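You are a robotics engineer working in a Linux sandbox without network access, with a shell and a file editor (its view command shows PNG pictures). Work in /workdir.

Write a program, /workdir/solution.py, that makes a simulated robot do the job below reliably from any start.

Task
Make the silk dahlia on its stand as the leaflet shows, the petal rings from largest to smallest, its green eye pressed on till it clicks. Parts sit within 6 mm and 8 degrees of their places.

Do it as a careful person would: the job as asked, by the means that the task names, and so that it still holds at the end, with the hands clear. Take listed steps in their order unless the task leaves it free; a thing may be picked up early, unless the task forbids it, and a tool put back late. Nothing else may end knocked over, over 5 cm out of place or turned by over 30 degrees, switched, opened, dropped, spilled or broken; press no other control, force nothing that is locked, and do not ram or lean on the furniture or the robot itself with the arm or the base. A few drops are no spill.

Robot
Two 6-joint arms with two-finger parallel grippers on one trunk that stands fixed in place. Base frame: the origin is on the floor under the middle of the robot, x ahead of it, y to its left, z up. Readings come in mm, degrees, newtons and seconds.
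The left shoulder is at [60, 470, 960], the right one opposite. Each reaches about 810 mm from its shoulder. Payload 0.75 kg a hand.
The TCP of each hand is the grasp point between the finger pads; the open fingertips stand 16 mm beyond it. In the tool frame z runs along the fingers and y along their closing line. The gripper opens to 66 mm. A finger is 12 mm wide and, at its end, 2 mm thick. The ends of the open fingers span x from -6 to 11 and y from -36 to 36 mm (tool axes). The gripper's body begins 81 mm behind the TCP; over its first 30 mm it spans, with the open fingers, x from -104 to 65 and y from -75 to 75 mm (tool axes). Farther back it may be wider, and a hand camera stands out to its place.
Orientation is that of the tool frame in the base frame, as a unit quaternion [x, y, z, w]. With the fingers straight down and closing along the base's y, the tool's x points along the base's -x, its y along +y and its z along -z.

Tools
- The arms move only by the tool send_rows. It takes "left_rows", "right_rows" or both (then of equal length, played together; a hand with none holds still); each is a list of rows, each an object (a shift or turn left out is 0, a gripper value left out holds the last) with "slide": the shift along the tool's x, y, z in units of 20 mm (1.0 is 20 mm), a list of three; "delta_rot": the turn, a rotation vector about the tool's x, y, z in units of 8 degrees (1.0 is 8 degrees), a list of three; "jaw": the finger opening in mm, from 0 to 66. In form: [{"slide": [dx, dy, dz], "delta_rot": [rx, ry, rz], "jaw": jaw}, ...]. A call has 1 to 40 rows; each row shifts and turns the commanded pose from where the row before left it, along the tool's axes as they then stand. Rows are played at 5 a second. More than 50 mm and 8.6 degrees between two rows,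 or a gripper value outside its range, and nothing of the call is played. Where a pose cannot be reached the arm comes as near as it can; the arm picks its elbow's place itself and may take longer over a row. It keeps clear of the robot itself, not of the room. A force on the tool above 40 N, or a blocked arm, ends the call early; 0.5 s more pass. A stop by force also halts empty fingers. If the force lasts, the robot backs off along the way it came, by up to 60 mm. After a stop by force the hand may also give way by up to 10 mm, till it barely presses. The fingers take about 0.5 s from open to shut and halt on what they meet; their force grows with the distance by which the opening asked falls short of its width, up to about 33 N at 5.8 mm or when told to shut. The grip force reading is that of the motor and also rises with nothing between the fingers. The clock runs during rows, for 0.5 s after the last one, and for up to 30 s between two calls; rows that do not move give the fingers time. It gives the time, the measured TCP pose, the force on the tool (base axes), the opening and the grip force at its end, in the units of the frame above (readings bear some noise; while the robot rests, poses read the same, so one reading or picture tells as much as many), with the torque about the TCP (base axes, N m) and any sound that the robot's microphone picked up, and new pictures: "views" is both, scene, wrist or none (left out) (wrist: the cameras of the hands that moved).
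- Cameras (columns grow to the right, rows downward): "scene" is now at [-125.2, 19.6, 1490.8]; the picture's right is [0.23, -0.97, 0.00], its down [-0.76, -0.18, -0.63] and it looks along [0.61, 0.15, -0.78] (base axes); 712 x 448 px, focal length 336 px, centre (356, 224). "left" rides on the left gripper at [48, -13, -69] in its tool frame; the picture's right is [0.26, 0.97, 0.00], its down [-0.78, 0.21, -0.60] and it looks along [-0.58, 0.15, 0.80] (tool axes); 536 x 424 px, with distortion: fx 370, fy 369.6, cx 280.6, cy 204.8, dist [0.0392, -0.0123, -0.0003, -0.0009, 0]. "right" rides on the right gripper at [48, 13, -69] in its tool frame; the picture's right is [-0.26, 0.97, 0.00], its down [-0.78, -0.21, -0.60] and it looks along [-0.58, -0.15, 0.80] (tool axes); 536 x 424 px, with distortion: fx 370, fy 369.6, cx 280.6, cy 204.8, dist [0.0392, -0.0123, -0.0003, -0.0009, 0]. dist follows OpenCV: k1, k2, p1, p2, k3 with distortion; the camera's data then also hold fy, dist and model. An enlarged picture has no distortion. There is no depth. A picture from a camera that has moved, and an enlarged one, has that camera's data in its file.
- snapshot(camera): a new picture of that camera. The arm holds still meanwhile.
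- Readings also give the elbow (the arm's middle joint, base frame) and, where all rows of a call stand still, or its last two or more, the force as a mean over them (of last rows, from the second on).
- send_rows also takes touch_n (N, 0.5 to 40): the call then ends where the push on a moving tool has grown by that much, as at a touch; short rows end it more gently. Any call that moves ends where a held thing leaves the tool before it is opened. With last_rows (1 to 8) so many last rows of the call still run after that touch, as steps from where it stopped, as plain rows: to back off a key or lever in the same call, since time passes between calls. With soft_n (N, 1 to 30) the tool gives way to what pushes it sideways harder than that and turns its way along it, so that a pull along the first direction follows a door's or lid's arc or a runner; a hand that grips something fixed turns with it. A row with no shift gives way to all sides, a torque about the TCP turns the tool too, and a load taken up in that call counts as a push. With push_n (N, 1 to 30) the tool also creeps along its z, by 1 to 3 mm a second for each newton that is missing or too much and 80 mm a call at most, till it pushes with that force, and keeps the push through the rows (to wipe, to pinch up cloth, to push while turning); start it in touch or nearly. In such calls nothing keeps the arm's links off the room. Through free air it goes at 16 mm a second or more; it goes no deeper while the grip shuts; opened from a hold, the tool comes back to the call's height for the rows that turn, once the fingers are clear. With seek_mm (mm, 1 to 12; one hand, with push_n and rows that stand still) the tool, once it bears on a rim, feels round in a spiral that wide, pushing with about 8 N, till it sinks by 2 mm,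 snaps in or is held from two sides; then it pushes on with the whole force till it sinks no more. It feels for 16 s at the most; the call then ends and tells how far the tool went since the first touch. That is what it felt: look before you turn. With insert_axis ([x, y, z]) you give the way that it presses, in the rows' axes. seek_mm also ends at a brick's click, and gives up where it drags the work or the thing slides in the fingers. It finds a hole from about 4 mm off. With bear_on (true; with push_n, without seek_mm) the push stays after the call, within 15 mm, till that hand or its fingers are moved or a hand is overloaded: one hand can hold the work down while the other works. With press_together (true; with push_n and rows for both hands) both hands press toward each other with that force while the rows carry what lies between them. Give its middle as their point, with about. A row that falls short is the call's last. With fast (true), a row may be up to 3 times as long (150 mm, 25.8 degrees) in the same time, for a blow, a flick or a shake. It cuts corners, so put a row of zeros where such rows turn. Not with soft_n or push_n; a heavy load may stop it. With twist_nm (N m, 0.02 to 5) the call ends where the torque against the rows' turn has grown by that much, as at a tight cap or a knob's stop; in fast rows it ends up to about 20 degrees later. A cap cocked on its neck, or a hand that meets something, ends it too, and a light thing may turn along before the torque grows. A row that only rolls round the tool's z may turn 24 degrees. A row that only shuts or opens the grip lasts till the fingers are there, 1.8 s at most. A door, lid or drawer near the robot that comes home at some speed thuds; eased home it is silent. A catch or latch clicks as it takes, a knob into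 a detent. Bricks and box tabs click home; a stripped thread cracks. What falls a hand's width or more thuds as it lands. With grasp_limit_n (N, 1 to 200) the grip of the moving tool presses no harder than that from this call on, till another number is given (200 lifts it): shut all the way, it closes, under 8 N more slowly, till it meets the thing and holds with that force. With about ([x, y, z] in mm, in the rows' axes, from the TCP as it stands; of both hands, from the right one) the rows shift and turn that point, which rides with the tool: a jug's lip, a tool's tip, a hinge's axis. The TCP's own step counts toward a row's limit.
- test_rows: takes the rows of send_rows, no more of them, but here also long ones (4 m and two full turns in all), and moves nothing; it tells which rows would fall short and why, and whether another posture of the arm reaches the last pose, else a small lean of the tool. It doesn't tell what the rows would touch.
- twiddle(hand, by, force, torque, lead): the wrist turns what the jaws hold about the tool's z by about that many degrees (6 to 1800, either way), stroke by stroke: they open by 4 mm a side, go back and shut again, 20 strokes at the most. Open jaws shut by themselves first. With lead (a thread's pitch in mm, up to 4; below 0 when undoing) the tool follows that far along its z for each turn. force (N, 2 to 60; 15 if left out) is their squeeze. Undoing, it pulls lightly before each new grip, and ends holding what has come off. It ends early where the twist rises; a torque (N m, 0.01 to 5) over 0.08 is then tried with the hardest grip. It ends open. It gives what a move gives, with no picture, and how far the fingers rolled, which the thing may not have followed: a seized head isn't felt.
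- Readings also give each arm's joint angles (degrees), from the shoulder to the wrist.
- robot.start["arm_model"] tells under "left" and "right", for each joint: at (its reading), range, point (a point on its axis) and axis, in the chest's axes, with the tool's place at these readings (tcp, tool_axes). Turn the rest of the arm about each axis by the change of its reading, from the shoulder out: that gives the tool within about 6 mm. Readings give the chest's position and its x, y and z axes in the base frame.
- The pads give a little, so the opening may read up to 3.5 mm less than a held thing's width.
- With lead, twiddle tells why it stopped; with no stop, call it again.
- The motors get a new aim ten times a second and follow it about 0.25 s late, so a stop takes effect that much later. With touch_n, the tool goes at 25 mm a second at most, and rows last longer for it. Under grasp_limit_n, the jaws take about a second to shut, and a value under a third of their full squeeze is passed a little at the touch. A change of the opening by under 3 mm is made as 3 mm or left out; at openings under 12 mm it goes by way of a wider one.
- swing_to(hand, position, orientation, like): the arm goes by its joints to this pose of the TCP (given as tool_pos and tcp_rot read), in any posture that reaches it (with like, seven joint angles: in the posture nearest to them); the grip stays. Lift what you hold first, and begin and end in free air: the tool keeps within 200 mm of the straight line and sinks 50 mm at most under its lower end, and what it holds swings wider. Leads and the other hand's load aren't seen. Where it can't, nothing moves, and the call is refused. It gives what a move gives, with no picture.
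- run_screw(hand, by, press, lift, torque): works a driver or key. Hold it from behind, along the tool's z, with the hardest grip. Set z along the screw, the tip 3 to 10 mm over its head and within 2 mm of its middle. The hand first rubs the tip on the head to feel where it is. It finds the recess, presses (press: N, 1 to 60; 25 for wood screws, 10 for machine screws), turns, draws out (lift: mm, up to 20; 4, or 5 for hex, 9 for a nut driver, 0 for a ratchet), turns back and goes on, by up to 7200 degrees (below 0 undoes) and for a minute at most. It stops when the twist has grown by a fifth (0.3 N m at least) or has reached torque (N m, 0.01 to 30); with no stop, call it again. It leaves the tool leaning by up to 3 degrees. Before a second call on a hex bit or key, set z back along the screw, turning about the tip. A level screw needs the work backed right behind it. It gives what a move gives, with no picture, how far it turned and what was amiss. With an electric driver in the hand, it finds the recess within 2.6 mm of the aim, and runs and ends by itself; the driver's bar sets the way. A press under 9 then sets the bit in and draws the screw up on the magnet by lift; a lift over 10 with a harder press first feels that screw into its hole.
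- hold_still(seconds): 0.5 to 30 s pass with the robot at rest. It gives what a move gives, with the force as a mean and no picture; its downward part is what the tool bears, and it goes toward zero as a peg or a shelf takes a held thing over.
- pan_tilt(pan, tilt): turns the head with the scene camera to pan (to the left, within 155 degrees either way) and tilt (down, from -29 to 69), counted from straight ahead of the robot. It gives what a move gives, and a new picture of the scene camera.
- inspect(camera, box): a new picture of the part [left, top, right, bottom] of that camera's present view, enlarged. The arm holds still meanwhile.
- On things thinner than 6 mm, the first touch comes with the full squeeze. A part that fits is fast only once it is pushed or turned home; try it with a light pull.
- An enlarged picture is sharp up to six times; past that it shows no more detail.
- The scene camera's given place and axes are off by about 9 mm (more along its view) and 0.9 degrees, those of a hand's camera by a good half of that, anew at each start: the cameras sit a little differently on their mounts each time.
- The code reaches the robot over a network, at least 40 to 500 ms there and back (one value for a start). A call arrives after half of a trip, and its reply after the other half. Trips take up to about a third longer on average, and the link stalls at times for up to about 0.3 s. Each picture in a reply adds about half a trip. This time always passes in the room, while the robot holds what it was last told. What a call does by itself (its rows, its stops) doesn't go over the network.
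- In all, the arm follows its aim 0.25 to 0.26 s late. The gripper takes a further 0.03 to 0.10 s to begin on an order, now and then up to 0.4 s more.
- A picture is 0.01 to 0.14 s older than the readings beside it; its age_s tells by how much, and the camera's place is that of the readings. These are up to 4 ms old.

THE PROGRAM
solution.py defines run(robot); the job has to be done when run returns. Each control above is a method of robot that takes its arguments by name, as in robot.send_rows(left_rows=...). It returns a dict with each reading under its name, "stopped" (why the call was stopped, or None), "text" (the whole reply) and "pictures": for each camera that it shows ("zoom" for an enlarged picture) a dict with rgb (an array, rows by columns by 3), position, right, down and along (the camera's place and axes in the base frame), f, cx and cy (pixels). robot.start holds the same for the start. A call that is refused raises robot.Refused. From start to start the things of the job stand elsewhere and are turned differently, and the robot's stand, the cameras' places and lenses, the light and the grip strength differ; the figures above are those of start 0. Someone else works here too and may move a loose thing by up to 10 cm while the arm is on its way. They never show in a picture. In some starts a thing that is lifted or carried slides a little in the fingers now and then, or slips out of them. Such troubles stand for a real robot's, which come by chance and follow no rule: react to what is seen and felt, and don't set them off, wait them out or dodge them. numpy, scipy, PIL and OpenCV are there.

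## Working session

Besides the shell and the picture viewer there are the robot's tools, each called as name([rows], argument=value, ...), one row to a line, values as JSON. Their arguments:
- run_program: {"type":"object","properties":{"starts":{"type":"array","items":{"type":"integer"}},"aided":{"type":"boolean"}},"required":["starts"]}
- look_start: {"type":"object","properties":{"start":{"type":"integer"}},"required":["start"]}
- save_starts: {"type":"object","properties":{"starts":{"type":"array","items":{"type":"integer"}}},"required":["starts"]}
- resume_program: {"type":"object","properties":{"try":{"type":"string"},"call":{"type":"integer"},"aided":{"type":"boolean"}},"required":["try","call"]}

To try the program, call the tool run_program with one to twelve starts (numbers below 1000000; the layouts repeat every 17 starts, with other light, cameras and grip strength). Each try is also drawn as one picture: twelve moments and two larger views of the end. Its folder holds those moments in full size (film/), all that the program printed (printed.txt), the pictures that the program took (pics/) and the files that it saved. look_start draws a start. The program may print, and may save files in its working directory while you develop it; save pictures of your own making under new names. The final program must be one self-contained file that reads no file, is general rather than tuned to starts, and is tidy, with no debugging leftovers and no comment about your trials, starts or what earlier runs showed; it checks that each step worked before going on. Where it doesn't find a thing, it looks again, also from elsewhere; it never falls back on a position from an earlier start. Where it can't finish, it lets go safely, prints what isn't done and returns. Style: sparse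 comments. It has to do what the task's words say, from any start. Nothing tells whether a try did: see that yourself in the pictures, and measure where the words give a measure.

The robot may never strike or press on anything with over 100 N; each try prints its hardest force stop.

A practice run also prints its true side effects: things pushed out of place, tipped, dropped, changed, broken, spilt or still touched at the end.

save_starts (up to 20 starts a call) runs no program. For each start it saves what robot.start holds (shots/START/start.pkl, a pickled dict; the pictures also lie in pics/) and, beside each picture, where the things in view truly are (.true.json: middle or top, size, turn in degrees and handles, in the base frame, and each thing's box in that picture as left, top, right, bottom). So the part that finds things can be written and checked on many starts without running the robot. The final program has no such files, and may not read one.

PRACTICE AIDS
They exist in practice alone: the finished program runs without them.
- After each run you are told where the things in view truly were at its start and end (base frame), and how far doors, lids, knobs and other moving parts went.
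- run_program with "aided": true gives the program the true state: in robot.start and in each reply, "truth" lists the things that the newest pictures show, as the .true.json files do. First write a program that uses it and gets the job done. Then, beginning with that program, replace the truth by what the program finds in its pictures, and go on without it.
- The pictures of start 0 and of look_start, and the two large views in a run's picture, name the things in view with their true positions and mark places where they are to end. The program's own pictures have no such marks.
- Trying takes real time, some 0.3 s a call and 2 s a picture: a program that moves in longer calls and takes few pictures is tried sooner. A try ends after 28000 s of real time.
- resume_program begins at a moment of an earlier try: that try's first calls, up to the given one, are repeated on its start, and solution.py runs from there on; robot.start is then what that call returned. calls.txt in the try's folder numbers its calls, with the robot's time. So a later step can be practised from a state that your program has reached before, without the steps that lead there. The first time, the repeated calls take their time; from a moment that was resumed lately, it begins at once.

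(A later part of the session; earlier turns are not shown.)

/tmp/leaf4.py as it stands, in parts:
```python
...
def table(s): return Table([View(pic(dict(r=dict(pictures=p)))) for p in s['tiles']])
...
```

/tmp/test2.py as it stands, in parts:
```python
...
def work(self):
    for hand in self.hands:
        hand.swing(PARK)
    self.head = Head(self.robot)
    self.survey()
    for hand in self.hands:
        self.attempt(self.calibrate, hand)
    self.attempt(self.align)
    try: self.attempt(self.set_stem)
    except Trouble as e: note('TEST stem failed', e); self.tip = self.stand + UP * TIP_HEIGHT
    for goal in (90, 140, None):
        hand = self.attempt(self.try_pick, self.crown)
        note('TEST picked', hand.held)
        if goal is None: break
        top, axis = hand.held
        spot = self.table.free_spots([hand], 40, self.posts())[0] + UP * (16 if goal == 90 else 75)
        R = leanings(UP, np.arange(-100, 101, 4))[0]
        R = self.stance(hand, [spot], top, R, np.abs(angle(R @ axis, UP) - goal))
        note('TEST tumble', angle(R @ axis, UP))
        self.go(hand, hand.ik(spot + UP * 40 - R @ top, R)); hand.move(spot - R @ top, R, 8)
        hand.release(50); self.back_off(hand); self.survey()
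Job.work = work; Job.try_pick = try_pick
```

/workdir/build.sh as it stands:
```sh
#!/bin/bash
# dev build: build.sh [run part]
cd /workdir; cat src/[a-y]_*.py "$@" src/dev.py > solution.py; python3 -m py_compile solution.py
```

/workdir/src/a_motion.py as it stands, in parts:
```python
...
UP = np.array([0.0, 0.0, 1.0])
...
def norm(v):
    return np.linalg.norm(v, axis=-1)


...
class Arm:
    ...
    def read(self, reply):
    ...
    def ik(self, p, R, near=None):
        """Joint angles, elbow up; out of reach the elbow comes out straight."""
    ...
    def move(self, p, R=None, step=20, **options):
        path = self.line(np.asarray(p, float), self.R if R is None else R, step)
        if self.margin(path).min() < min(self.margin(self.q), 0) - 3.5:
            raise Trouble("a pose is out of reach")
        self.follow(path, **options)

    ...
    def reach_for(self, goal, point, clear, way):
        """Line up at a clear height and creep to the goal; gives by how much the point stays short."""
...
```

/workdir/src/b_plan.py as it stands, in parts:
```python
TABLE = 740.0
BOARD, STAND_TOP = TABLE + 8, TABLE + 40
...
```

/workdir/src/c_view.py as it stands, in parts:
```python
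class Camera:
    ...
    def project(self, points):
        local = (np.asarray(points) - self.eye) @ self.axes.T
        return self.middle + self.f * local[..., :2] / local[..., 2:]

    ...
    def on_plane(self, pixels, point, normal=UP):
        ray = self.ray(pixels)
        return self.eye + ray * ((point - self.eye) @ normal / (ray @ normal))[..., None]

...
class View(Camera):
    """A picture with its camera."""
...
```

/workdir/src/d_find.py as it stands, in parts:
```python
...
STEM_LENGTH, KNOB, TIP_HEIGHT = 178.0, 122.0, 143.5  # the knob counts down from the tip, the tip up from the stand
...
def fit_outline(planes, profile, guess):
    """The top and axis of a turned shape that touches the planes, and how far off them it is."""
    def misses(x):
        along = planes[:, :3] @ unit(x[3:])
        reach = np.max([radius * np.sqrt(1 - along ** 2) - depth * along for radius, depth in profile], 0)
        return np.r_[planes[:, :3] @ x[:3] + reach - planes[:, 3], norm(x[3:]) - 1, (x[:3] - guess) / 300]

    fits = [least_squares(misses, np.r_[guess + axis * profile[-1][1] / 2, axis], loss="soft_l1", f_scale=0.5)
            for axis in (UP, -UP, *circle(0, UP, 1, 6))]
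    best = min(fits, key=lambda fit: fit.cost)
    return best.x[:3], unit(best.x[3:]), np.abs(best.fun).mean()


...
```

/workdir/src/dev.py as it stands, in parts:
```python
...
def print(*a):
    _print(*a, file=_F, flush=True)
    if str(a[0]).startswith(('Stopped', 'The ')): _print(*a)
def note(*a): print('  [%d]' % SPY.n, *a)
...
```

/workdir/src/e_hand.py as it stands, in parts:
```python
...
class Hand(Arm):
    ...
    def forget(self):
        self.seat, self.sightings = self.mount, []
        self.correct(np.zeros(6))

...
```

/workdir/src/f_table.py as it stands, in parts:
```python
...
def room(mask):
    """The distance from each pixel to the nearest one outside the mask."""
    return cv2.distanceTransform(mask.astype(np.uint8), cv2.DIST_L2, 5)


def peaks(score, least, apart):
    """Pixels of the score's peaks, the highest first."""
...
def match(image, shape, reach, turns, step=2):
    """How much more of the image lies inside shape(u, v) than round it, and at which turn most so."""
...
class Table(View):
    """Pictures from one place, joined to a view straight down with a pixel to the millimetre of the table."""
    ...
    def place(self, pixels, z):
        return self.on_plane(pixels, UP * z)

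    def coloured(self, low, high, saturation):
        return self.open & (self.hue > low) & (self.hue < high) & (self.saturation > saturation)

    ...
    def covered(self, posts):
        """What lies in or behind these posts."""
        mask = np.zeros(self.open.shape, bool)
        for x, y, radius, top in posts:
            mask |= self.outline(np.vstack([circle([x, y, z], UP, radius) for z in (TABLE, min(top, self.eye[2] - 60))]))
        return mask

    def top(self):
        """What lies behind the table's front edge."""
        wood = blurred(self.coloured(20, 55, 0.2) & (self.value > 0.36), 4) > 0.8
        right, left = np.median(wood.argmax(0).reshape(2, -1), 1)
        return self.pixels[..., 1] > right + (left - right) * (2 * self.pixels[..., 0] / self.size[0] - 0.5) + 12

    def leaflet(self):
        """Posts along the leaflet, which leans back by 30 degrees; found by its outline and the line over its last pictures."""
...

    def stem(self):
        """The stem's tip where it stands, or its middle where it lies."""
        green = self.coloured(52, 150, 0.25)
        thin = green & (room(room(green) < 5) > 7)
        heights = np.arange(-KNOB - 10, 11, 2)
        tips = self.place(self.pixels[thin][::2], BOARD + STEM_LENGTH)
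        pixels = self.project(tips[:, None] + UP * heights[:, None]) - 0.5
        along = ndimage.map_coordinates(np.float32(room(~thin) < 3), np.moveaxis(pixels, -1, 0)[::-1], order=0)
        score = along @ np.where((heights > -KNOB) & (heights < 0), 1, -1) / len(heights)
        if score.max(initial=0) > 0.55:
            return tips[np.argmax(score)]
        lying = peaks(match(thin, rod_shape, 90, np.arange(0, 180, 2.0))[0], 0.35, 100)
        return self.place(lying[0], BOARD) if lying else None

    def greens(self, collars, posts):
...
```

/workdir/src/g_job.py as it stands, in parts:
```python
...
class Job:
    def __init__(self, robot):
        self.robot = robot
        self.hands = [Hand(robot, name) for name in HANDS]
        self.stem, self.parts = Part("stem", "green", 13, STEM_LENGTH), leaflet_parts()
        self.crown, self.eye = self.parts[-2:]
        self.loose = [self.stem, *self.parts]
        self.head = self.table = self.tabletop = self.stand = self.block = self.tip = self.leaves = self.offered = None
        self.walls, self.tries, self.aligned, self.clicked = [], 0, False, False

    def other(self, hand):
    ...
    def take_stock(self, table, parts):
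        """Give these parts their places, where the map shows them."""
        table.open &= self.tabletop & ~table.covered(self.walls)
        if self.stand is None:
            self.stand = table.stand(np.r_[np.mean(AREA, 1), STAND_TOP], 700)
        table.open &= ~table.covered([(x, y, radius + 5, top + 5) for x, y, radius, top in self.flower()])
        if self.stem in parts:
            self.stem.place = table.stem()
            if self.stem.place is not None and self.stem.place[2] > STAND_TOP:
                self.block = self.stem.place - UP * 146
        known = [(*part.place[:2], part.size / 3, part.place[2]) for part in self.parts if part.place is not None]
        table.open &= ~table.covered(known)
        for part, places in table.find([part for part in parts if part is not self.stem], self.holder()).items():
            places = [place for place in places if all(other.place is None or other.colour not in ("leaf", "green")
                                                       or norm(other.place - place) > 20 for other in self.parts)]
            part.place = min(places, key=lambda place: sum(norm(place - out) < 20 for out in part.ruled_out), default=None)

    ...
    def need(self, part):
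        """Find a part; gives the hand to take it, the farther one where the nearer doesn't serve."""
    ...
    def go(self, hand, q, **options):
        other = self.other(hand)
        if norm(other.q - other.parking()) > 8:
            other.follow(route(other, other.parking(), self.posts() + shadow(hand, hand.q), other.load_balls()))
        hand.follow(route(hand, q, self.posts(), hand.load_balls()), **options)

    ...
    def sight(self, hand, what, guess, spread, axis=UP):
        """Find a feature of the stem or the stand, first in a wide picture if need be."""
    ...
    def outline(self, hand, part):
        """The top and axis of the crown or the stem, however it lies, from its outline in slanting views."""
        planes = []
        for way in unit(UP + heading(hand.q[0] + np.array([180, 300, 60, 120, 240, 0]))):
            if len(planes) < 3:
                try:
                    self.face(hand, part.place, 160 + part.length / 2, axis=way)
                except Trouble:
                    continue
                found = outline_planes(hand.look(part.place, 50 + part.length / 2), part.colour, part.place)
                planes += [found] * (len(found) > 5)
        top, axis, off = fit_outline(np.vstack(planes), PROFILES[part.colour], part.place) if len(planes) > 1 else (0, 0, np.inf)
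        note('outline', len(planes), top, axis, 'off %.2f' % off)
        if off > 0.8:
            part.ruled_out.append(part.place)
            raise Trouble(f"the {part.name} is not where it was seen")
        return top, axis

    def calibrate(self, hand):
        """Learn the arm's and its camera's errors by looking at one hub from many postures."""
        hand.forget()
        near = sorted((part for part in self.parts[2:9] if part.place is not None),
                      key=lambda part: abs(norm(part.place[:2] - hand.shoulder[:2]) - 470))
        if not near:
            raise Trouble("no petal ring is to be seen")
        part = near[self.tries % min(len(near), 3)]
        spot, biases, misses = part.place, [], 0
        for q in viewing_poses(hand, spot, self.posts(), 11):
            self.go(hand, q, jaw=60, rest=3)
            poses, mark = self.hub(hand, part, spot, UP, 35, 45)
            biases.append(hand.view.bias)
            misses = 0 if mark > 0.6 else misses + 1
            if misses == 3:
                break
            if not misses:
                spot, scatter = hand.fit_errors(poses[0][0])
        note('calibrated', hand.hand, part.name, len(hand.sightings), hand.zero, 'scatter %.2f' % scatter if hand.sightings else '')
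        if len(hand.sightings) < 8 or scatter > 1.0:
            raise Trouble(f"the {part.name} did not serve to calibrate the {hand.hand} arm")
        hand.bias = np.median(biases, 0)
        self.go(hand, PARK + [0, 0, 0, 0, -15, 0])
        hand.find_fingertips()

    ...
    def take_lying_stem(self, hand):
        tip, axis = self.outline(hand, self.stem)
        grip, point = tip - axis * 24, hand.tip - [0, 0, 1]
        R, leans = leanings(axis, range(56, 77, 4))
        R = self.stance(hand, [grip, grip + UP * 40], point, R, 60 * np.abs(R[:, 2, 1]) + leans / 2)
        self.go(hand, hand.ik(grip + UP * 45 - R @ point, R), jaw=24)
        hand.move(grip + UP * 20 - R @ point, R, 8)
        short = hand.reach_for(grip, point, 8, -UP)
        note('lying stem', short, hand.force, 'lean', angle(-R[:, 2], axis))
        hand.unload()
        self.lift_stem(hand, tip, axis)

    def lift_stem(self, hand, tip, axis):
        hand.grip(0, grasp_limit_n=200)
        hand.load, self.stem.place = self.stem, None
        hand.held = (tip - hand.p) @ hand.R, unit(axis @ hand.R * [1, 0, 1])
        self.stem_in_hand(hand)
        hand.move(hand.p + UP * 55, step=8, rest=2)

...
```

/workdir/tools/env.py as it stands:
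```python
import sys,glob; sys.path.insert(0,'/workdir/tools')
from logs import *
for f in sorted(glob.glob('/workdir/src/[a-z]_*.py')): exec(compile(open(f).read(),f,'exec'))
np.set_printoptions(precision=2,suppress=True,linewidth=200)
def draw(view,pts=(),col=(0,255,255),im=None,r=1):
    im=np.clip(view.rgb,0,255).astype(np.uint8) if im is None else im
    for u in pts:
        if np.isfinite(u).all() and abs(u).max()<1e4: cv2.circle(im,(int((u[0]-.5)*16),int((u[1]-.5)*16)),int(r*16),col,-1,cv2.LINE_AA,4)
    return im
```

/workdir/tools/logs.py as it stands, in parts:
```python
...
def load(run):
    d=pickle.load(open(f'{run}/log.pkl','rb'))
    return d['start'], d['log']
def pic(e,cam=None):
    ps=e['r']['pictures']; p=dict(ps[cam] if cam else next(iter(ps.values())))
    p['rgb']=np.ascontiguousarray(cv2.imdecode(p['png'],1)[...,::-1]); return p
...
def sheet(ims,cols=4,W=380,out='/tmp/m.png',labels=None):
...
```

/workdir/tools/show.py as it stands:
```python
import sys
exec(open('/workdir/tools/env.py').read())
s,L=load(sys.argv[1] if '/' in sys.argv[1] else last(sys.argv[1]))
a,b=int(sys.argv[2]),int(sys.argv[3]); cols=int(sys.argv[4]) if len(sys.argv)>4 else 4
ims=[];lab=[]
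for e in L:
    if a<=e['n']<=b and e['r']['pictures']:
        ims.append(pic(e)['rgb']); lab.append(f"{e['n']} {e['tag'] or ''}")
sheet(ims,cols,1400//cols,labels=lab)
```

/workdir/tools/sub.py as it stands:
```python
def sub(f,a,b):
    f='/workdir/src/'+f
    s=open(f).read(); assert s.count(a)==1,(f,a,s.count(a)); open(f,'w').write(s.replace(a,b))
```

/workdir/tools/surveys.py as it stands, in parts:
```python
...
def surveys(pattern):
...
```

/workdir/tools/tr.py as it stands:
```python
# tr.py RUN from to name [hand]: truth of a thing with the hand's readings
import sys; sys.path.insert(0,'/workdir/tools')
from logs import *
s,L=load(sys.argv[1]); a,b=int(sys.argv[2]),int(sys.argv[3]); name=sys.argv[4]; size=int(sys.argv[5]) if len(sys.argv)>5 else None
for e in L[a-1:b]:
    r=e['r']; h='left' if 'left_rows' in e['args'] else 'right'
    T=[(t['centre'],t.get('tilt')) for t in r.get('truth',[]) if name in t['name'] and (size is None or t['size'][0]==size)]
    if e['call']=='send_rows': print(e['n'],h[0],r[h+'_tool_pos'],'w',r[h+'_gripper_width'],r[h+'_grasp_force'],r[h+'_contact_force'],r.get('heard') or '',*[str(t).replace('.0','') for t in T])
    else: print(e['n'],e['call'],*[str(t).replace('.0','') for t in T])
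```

```bash
cd /workdir && cat tools/surveys.py; python3 - <<'E'
exec(open('/workdir/tools/env.py').read())
s,L=load('runs/047_start89')
tiles=[e for e in L[:12] if e['call']=='inspect']
print(len(tiles),[e['n'] for e in tiles])
T=Table([View(pic(e)) for e in tiles])
walls=T.leaflet(); T.open&=T.top()&~T.covered(walls)
green = T.coloured(52, 150, 0.25)
thin = green & (room(room(green) < 5) > 7)
heights = np.arange(-KNOB - 10, 11, 2)
tips = T.place(T.pixels[thin][::2], BOARD + STEM_LENGTH)
pixels = T.project(tips[:, None] + UP * heights[:, None]) - 0.5
along = ndimage.map_coordinates(np.float32(room(~thin) < 3), np.moveaxis(pixels, -1, 0)[::-1], order=0)
score = along @ np.where((heights > -KNOB) & (heights < 0), 1, -1) / len(heights)
print(score.max(), tips[score.argmax()])
im=np.clip(T.rgb,0,255).astype(np.uint8); im2=im.copy(); im2[green]=(0,120,255); im2[thin]=(255,0,0); im2[~T.open]//=2
c=(slice(250,700),slice(0,450))
sheet([im[c][::-1,::-1],im2[c][::-1,::-1]],2,700)
E
```

```text
exec(open('/workdir/tools/env.py').read())
def surveys(pattern):
    out=[]
    for run in sorted(glob.glob(pattern)):
        try: s,L=load(run)
        except Exception: continue
        cur=[]
        for e in L:
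            if e['tag']=='survey':
                if e['call']=='inspect': cur.append(e)
                else: out.append(dict(run=run,n=e['n'],tiles=cur,truth=e['r'].get('truth'),whole=e)); cur=[]
    return out
6 [5, 6, 7, 8, 9, 10]
0.5277777777777778 [ 508.34 -340.37  926.  ]
```

View /tmp/m.png

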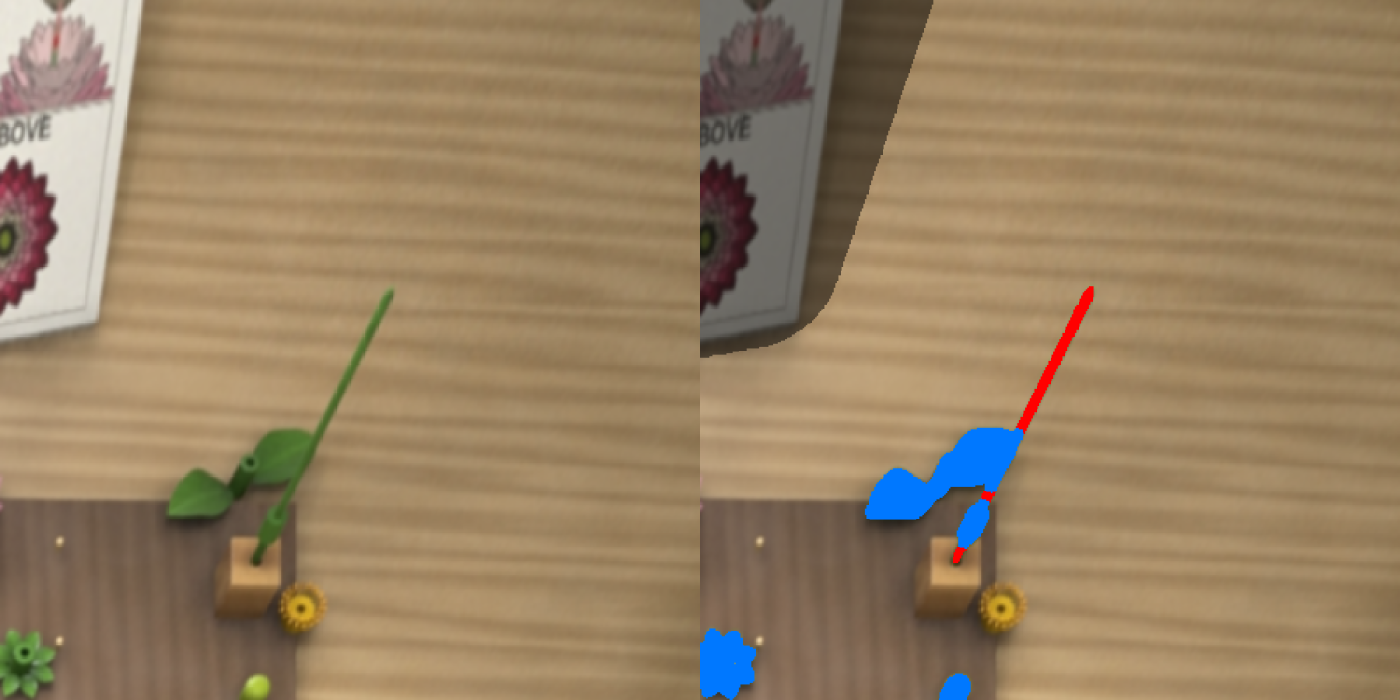

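```bash
cd /workdir && cat tools/sub.py; for s in 85 87 92 95; do echo "--- $s"; grep -n -E "outline|lying|TEST|TROUBLE|stem in hand" runs/047_start$s/notes.txt | head -14 | cut -c1-150; done; python3 tools/tr.py runs/047_start85 215 227 "dahlia stem" | cut -c1-170; python3 tools/show.py runs/047_start85 196 216 4
```

```text
def sub(f,a,b):
    f='/workdir/src/'+f
    s=open(f).read(); assert s.count(a)==1,(f,a,s.count(a)); open(f,'w').write(s.replace(a,b))
--- 85
4:  [22] TROUBLE the 96 mm ring did not serve to calibrate the left arm
33:  [162] stem in hand [25.37  0.28 -8.16] 3.5
34:  [164] stem in hand [25.39  0.15 -8.13] 3.5
35:  [165] TEST drop stem
36:  [167] TROUBLE the stem is not in the fingers
38:  [190] outline 3 [410.96  30.1  741.12] [-0.14  0.99 -0.04] off 0.96
39:  [190] TROUBLE the stem is not where it was seen
41:  [214] outline 3 [411.29  29.46 741.47] [-0.14  0.99 -0.04] off 0.73
42:  [224] lying stem 3.5241001659861695 [ 0.6  3.2 11.3] lean 76.0
43:  [226] TROUBLE the stem is not in the fingers
45:  [249] outline 3 [410.72  29.65 741.25] [-0.14  0.99 -0.03] off 4.26
46:  [249] TROUBLE the stem is not where it was seen
48:  [272] outline 3 [411.14  30.09 741.22] [-0.14  0.99 -0.04] off 0.94
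49:  [272] TROUBLE the stem is not where it was seen
--- 87
13:  [110] TROUBLE the stand's hole is not where it was expected
25:  [170] stem in hand [21.17 -0.42 -3.85] 4.0
27:  [172] stem in hand [20.72 -0.47 -3.06] 3.7
28:  [174] TEST drop stem
29:  [176] TROUBLE the stem is not in the fingers
31:  [199] outline 3 [646.35 168.93 739.79] [ 0.79  0.62 -0.05] off 4.91
32:  [199] TROUBLE the stem is not where it was seen
34:  [222] outline 3 [643.08 167.76 742.07] [ 0.78  0.62 -0.01] off 4.73
35:  [222] TROUBLE the stem is not where it was seen
37:  [245] outline 3 [647.81 169.52 738.38] [ 0.78  0.61 -0.09] off 6.01
38:  [245] TROUBLE the stem is not where it was seen
40:  [268] outline 3 [645.79 169.06 739.72] [ 0.78  0.62 -0.06] off 6.14
41:  [268] TROUBLE the stem is not where it was seen
43:  [291] outline 3 [642.58 167.43 742.25] [0.78 0.62 0.01] off 4.55
--- 92
20:  [134] stem in hand [18.3  -0.94 -1.79] 3.9
22:  [136] stem in hand [18.06 -0.52 -1.34] 3.6
23:  [137] TEST drop stem
24:  [139] TROUBLE the stem is not in the fingers
26:  [160] outline 3 [279.05  52.02 739.1 ] [-0.82  0.57 -0.05] off 5.71
27:  [160] TROUBLE the stem is not where it was seen
29:  [182] outline 3 [279.97  49.94 741.11] [-0.83  0.56 -0.04] off 5.91
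30:  [182] TROUBLE the stem is not where it was seen
32:  [204] outline 3 [277.37  51.69 737.67] [-0.83  0.56 -0.07] off 3.94
33:  [204] TROUBLE the stem is not where it was seen
35:  [225] outline 3 [282.37  47.15 743.35] [-0.83  0.56 -0.02] off 6.47
36:  [225] TROUBLE the stem is not where it was seen
38:  [247] outline 3 [283.52  46.03 744.2 ] [-0.83  0.55 -0.02] off 6.98
39:  [247] TROUBLE the stem is not where it was seen
--- 95
18:  [137] stem in hand [17.42 -0.77 -1.08] 4.1
19:  [139] stem in hand [17.46 -0.24 -1.39] 4.1
20:  [140] TEST drop stem
22:  [142] TROUBLE the stem is not in the fingers
24:  [165] outline 3 [277.02  70.27 736.37] [-0.9   0.43 -0.07] off 2.08
25:  [165] TROUBLE the stem is not where it was seen
27:  [188] outline 3 [276.68  68.9  741.41] [-0.9   0.43 -0.04] off 2.09
28:  [188] TROUBLE the stem is not where it was seen
30:  [211] outline 3 [278.47  67.95 742.16] [-0.91  0.42 -0.02] off 1.03
31:  [211] TROUBLE the stem is not where it was seen
33:  [235] outline 3 [276.67  69.01 740.79] [-0.9   0.42 -0.04] off 1.77
34:  [235] TROUBLE the stem is not where it was seen
36:  [258] outline 3 [276.45  68.99 740.88] [-0.9   0.43 -0.04] off 2.05
37:  [258] TROUBLE the stem is not where it was seen
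215 r [408.1, 12.2, 819.2] w 24.1 0.1 [-1.3, -1.5, 1.0]  ([424, -57, 745], 92)
216 r [406.1, 14.4, 806.0] w 24.1 0.1 [0.8, 0.0, 0.5]  ([424, -57, 745], 92)
217 r [405.2, 14.4, 781.6] w 24.1 0.0 [-3.6, -7.8, 1.1]  ([424, -57, 745], 92)
218 r [406.3, 16.9, 771.0] w 24.1 0.1 [1.9, 4.0, 0.7]  ([424, -57, 745], 92)
219 r [405.2, 13.2, 768.0] w 24.1 0.0 [-3.5, -8.3, 1.9]  ([424, -57, 745], 92)
220 r [406.0, 15.6, 767.0] w 24.1 0.1 [-3.1, -5.4, 2.6]  ([424, -57, 745], 92)
221 r [405.6, 14.4, 767.3] w 24.1 0.0 [-2.9, -6.3, 1.4]  ([424, -57, 745], 92)
222 r [405.6, 14.5, 767.2] w 24.1 0.1 [-0.8, -2.9, 2.0]  ([424, -57, 745], 92)
223 r [406.0, 15.2, 762.7] w 24.1 0.0 [-0.1, 0.7, 3.8]  ([424, -57, 745], 92)
224 r [405.9, 15.5, 762.6] w 23.8 0.1 [0.6, 3.2, 11.3]  ([424, -57, 745], 92)
225 r [405.9, 15.6, 762.8] w 24.1 0.0 [0.3, 1.7, 0.5]  ([424, -57, 745], 92)
226 r [405.9, 15.6, 762.9] w 0.0 24.1 [0.9, 2.2, -1.2]  ([424, -57, 745], 92)
227 l [260.2, 467.1, 1093.0] w 60.3 0.1 [-0.1, 0.0, -0.1]  ([424, -57, 745], 92)
```

View /tmp/m.png

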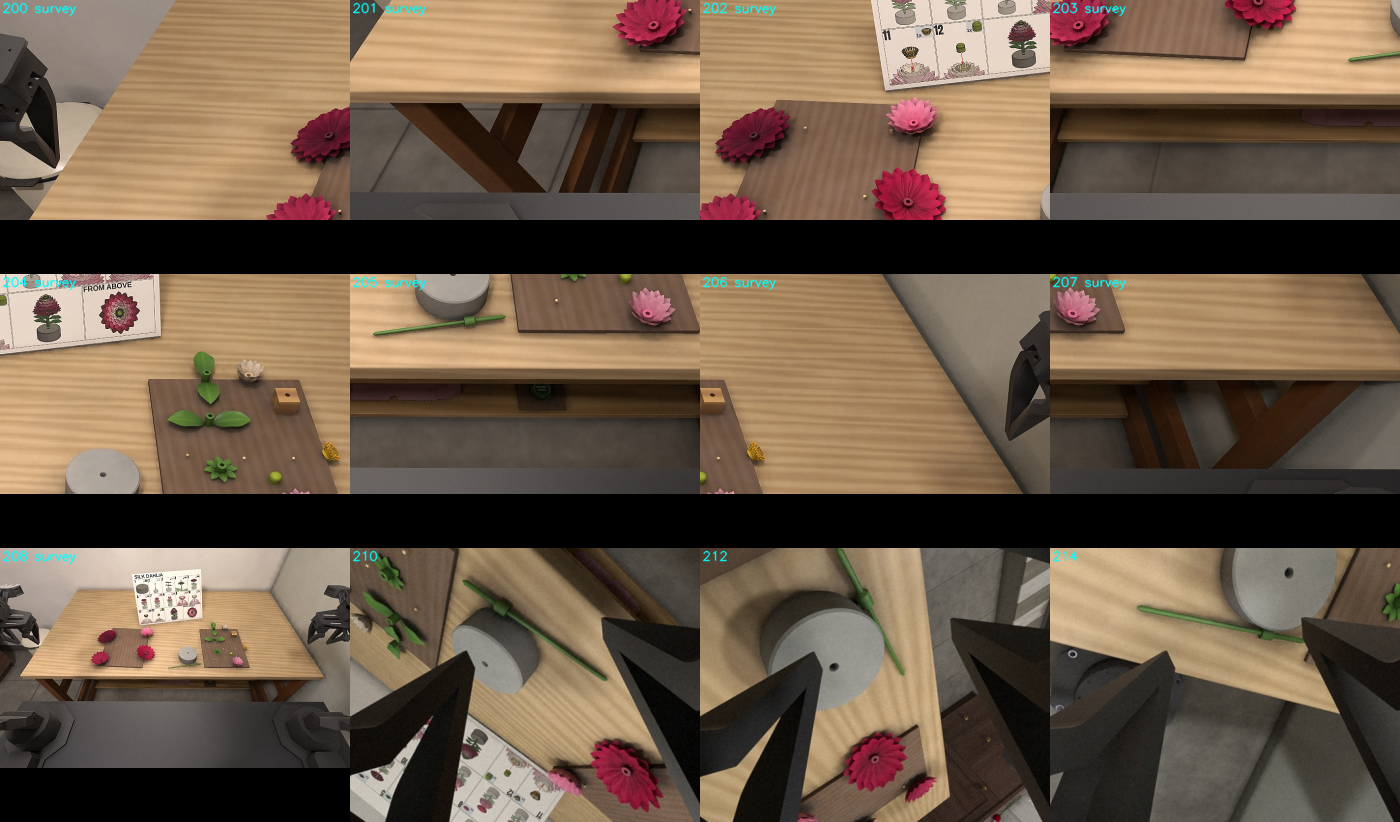

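```bash
cd /workdir && python3 - <<'E'
import sys; sys.path.insert(0,'tools')
from sub import sub
sub('f_table.py','''    def stem(self):
        """The stem's tip where it stands, or its middle where it lies."""
        green = self.coloured(52, 150, 0.25)
        thin = green & (room(room(green) < 5) > 7)
        heights = np.arange(-KNOB - 10, 11, 2)
        tips = self.place(self.pixels[thin][::2], BOARD + STEM_LENGTH)
        pixels = self.project(tips[:, None] + UP * heights[:, None]) - 0.5
        along = ndimage.map_coordinates(np.float32(room(~thin) < 3), np.moveaxis(pixels, -1, 0)[::-1], order=0)
        score = along @ np.where((heights > -KNOB) & (heights < 0), 1, -1) / len(heights)
        if score.max(initial=0) > 0.55:
            return tips[np.argmax(score)]
        lying = peaks(match(thin, rod_shape, 90, np.arange(0, 180, 2.0))[0], 0.35, 100)
        return self.place(lying[0], BOARD) if lying else None
''','''    def rods(self):
        """What is green, and what of that is thin."""
        green = self.coloured(52, 150, 0.25)
        return green, green & (room(room(green) < 5) > 7)

    def standing_stem(self):
        """The stem's tip."""
        green, thin = self.rods()
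        heights = np.arange(-KNOB - 10, 11, 2)
        tips = self.place(self.pixels[thin][::2], BOARD + STEM_LENGTH)
        pixels = np.moveaxis(self.project(tips[:, None] + UP * heights[:, None]) - 0.5, -1, 0)[::-1]
        green, thin = (ndimage.map_coordinates(np.float32(room(~mask) < 3), pixels, order=0) for mask in (green, thin))
        score = (green @ (heights < 0) + thin @ np.where((heights > -KNOB) & (heights < 0), 1, -2)) / len(heights) / 2
        self.dbg = score.max(initial=0)
        return tips[np.argmax(score)] if score.max(initial=0) > 0.55 else None

    def lying_stem(self):
        """The stem's middle."""
        found = peaks(match(self.rods()[1], rod_shape, 90, np.arange(0, 180, 2.0))[0], 0.35, 100)
        return self.place(found[0], BOARD) if found else None
''')
sub('g_job.py','''            self.stem.place = table.stem()
            if self.stem.place is not None and self.stem.place[2] > STAND_TOP:
                self.block = self.stem.place - UP * 146
''','''            self.stem.place = tip = table.standing_stem()
            if self.stem_taken and (tip is None or min(norm((tip - hole)[:2]) for hole in (self.block, self.stand)) > 30):
                self.stem.place = table.lying_stem()
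            elif tip is not None and not self.stem_taken:
                self.block = tip - UP * 146
''')
sub('g_job.py','''        self.walls, self.tries, self.aligned, self.clicked = [], 0, False, False
''','''        self.walls, self.tries = [], 0
        self.aligned = self.stem_taken = self.clicked = False
''')
sub('g_job.py','''        hand.load, self.stem.place = self.stem, None
''','''        hand.load, self.stem.place, self.stem_taken = self.stem, None, True
''')
sub('g_job.py','''        hand.forget()
        near =''','''        hand.forget()
        self.need(self.stem)
        near =''')
sub('g_job.py','''        self.go(hand, hand.ik(grip + UP * 45 - R @ point, R), jaw=24)
        hand.move(grip + UP * 20 - R @ point, R, 8)
        short = hand.reach_for(grip, point, 8, -UP)
''','''        self.go(hand, hand.ik(grip + UP * 45 - R @ point, R), jaw=30)
        hand.move(grip + UP * 22 - R @ point, R, 8, rest=2)
        view, seen = self.sight(hand, "stem's tip", tip, 12, axis)
        note('lying tip', tip, seen)
        tip = view.on_plane(view.project(seen), UP * max(seen[2], TABLE + 2.5))
        short = hand.reach_for(tip - axis * 24 - UP * 2, point, 12, -UP)
''')
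sub('d_find.py','''np.abs(best.fun).mean()''','''np.median(np.abs(best.fun))''')
sub('g_job.py','''        if off > 0.8:''','''        if off > 0.4 + part.length / 100:''')
E
python3 - <<'E'
exec(open('/workdir/tools/env.py').read())
S=pickle.load(open('surveys.pkl','rb')); print(len(S), S[0].keys())
E
```

```text
98 dict_keys(['run', 'n', 'truth', 'tiles'])
```

```bash
cd /workdir && cat > /tmp/stemchk.py <<'E'
exec(open('/workdir/tools/surveys.py').read())
def check(s):
    tr=s['truth'] or []
    st=[t for t in tr if 'dahlia stem' in t['name']]; sd=[t for t in tr if 'stand' in t['name']]
    if not st or not sd: return
    c=np.array(st[0]['centre']); d=np.array(sd[0]['centre'])
    if norm((c-d)[:2])<20: return
    T=Table([View(pic(e)) for e in s['tiles']])
    walls=T.leaflet(); T.open&=T.top()&~T.covered(walls)
    stand=T.stand(d+UP*20,100); off=(stand-d)*[1,1,0]
    T.open&=~T.covered([(*stand[:2],57,785)])
    f=T.standing_stem(); up=c[2]>830
    err=None if f is None else round(float(norm((f-c-off)[:2])))
    print(s['run'][5:],s['n'],'up' if up else 'lying','%.2f'%T.dbg,err,end=' | ')
seen=set()
for s in pickle.load(open('surveys.pkl','rb')):
    if s['run'] in seen: continue
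    seen.add(s['run']); check(s)
for run in sorted(glob.glob('runs/04[67]*')):
    S=surveys(run)
    for s in S[:1]+(S[3:4] if '047' in run else []): check(s)
E
timeout 550 python3 /tmp/stemchk.py
```

```text
Traceback (most recent call last):
  File "/tmp/stemchk.py", line 18, in <module>
    seen.add(s['run']); check(s)
                        ~~~~~^^^
  File "/tmp/stemchk.py", line 8, in check
    T=Table([View(pic(e)) for e in s['tiles']])
                  ~~~^^^
  File "/workdir/tools/logs.py", line 6, in pic
    ps=e['r']['pictures']; p=dict(ps[cam] if cam else next(iter(ps.values())))
       ~^^^^^
KeyError: 'r'
```

```bash
cd /workdir && python3 - <<'E'
import pickle
S=pickle.load(open('surveys.pkl','rb')); print(type(S[0]['tiles'][0]), S[0]['tiles'][0].keys() if isinstance(S[0]['tiles'][0],dict) else '')
E
sed -i "s/T=Table(\[View(pic(e)) for e in s\['tiles'\]\])/T=Table([View(pic(e if 'r' in e else dict(r=dict(pictures=e if 'zoom' in e else dict(zoom=e))))) for e in s['tiles']])/" /tmp/stemchk.py; timeout 550 python3 /tmp/stemchk.py
```

```text
<class 'dict'> dict_keys(['zoom'])
038_start1 10 up 0.83 10 | 038_start2 10 up 0.85 8 | 039_start18 12 up 0.85 16 | 039_start20 12 up 0.84 9 | 039_start22 12 up 0.84 13 | 039_start23 10 up 0.85 4 | 039_start25 10 up 0.83 5 | 039_start30 10 up 0.85 10 | 040_start18 12 up 0.85 16 | 040_start20 12 up 0.84 9 | 040_start22 12 up 0.85 13 | 040_start23 10 up 0.85 4 | 040_start25 10 up 0.84 4 | 040_start30 10 up 0.85 10 | 041_start35 10 up 0.85 8 | 041_start37 12 up 0.85 10 | 041_start41 10 up 0.83 11 | 041_start44 12 up 0.86 13 | 041_start46 10 up 0.85 1 | 041_start47 10 up 0.83 7 | 041_start48 12 up 0.84 22 | 041_start50 12 up 0.85 6 | 042_start34 11 up 0.73 38 | 042_start43 13 up 0.84 0 | 042_start49 13 up 0.84 8 | 042_start52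 11 up 0.82 4 | 042_start58 11 up 0.83 7 | 042_start61 11 up 0.85 11 | 042_start63 11 up 0.84 3 | 042_start64 13 up 0.85 5 | 043_start51 13 up 0.72 37 | 043_start53 13 up 0.83 8 | 043_start55 11 up 0.74 2 | 043_start57 11 up 0.84 7 | 043_start62 11 up 0.82 15 | 043_start69 11 up 0.85 0 | 043_start75 11 up 0.83 8 | 043_start78 11 up 0.84 9 | 044_start51 13 up 0.85 2 | 044_start62 11 up 0.83 14 | 044_start68 13 up 0.83 16 | 044_start75 11 up 0.85 7 | 044_start78 11 up 0.84 9 | 044_start86 13 up 0.84 9 | 045_start68 13 up 0.81 18 | 045_start70 13 up 0.84 8 | 045_start71 11 up 0.84 8 | 045_start78 11 up 0.85 9 | 045_start86 13 up 0.84 9 | 046_start87 13 up 0.83 7 | 046_start88 13 up 0.86 18 | 046_start90 13 up 0.83 17 | 046_start91 11 up 0.83 10 | 046_start93 13 up 0.85 4 | 046_start94 11 up 0.85 7 | 046_start96 11 up 0.84 9 | 046_start97 11 up 0.84 16 | 046_start98 11 up 0.85 14 | 047_start85 13 up 0.85 4 | 047_start85 184 lying 0.04 None | 047_start87 13 up 0.83 7 | 047_start87 193 lying 0.06 None | 047_start89 11 up 0.72 28 | 047_start89 203 lying 0.07 None | 047_start92 11 up 0.83 9 | 047_start92 176 lying 0.12 None | 047_start95 13 up 0.84 9 | 047_start95 182 lying 0.14 None | 
```

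```bash
cd /workdir && cat > /tmp/s2.py <<'E'
exec(open('/workdir/tools/surveys.py').read())
ims=[]
for s in pickle.load(open('surveys.pkl','rb')):
    if s['run'][5:] in ('042_start34','043_start51','043_start55') and s['n']<20:
        T=Table([View(pic(dict(r=dict(pictures=e)))) for e in s['tiles']])
        walls=T.leaflet(); T.open&=T.top()&~T.covered(walls)
        f=T.standing_stem(); g,t=T.rods(); im=np.clip(T.rgb,0,255).astype(np.uint8); im[~T.open]//=2; im[t]=(255,0,0)
        draw(T,[T.project(f)],(0,255,255),im,4); u,v=T.project(f).astype(int)
        ims.append(im[max(v-300,0):v+100,max(u-150,0):u+250][::-1,::-1])
sheet(ims,3,460)
E
python3 /tmp/s2.py
```

```text
(no output)
```

View /tmp/m.png

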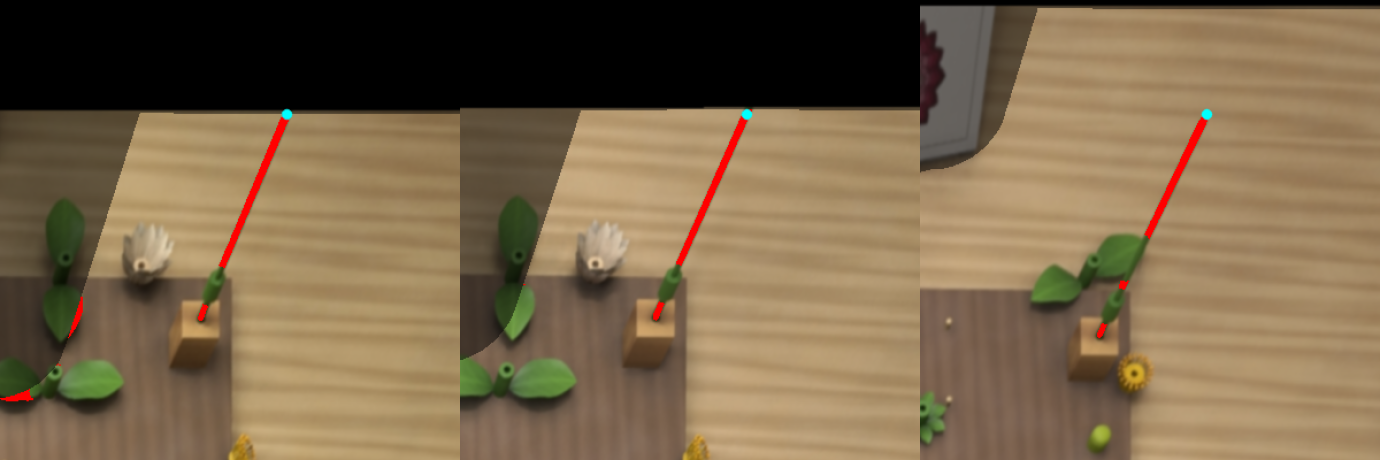

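```bash
cd /workdir && python3 - <<'E'
s=open('/tmp/test2.py').read()
s=s[:s.index("    for goal in (90, 140, None):")]+"Job.work = work\n"
open('/tmp/test3.py','w').write(s)
E
cp /tmp/test2.py /tmp/test3.py tools/ ; sed -i 's/return tips\[np.argmax(score)\] if score.max(initial=0) > 0.55 else None/return tips[np.argmax(score)] if score.max(initial=0) > 0.5 else None/; /self.dbg = score.max/d' src/f_table.py; ./build.sh /tmp/test3.py && echo built
```

```text
built
```

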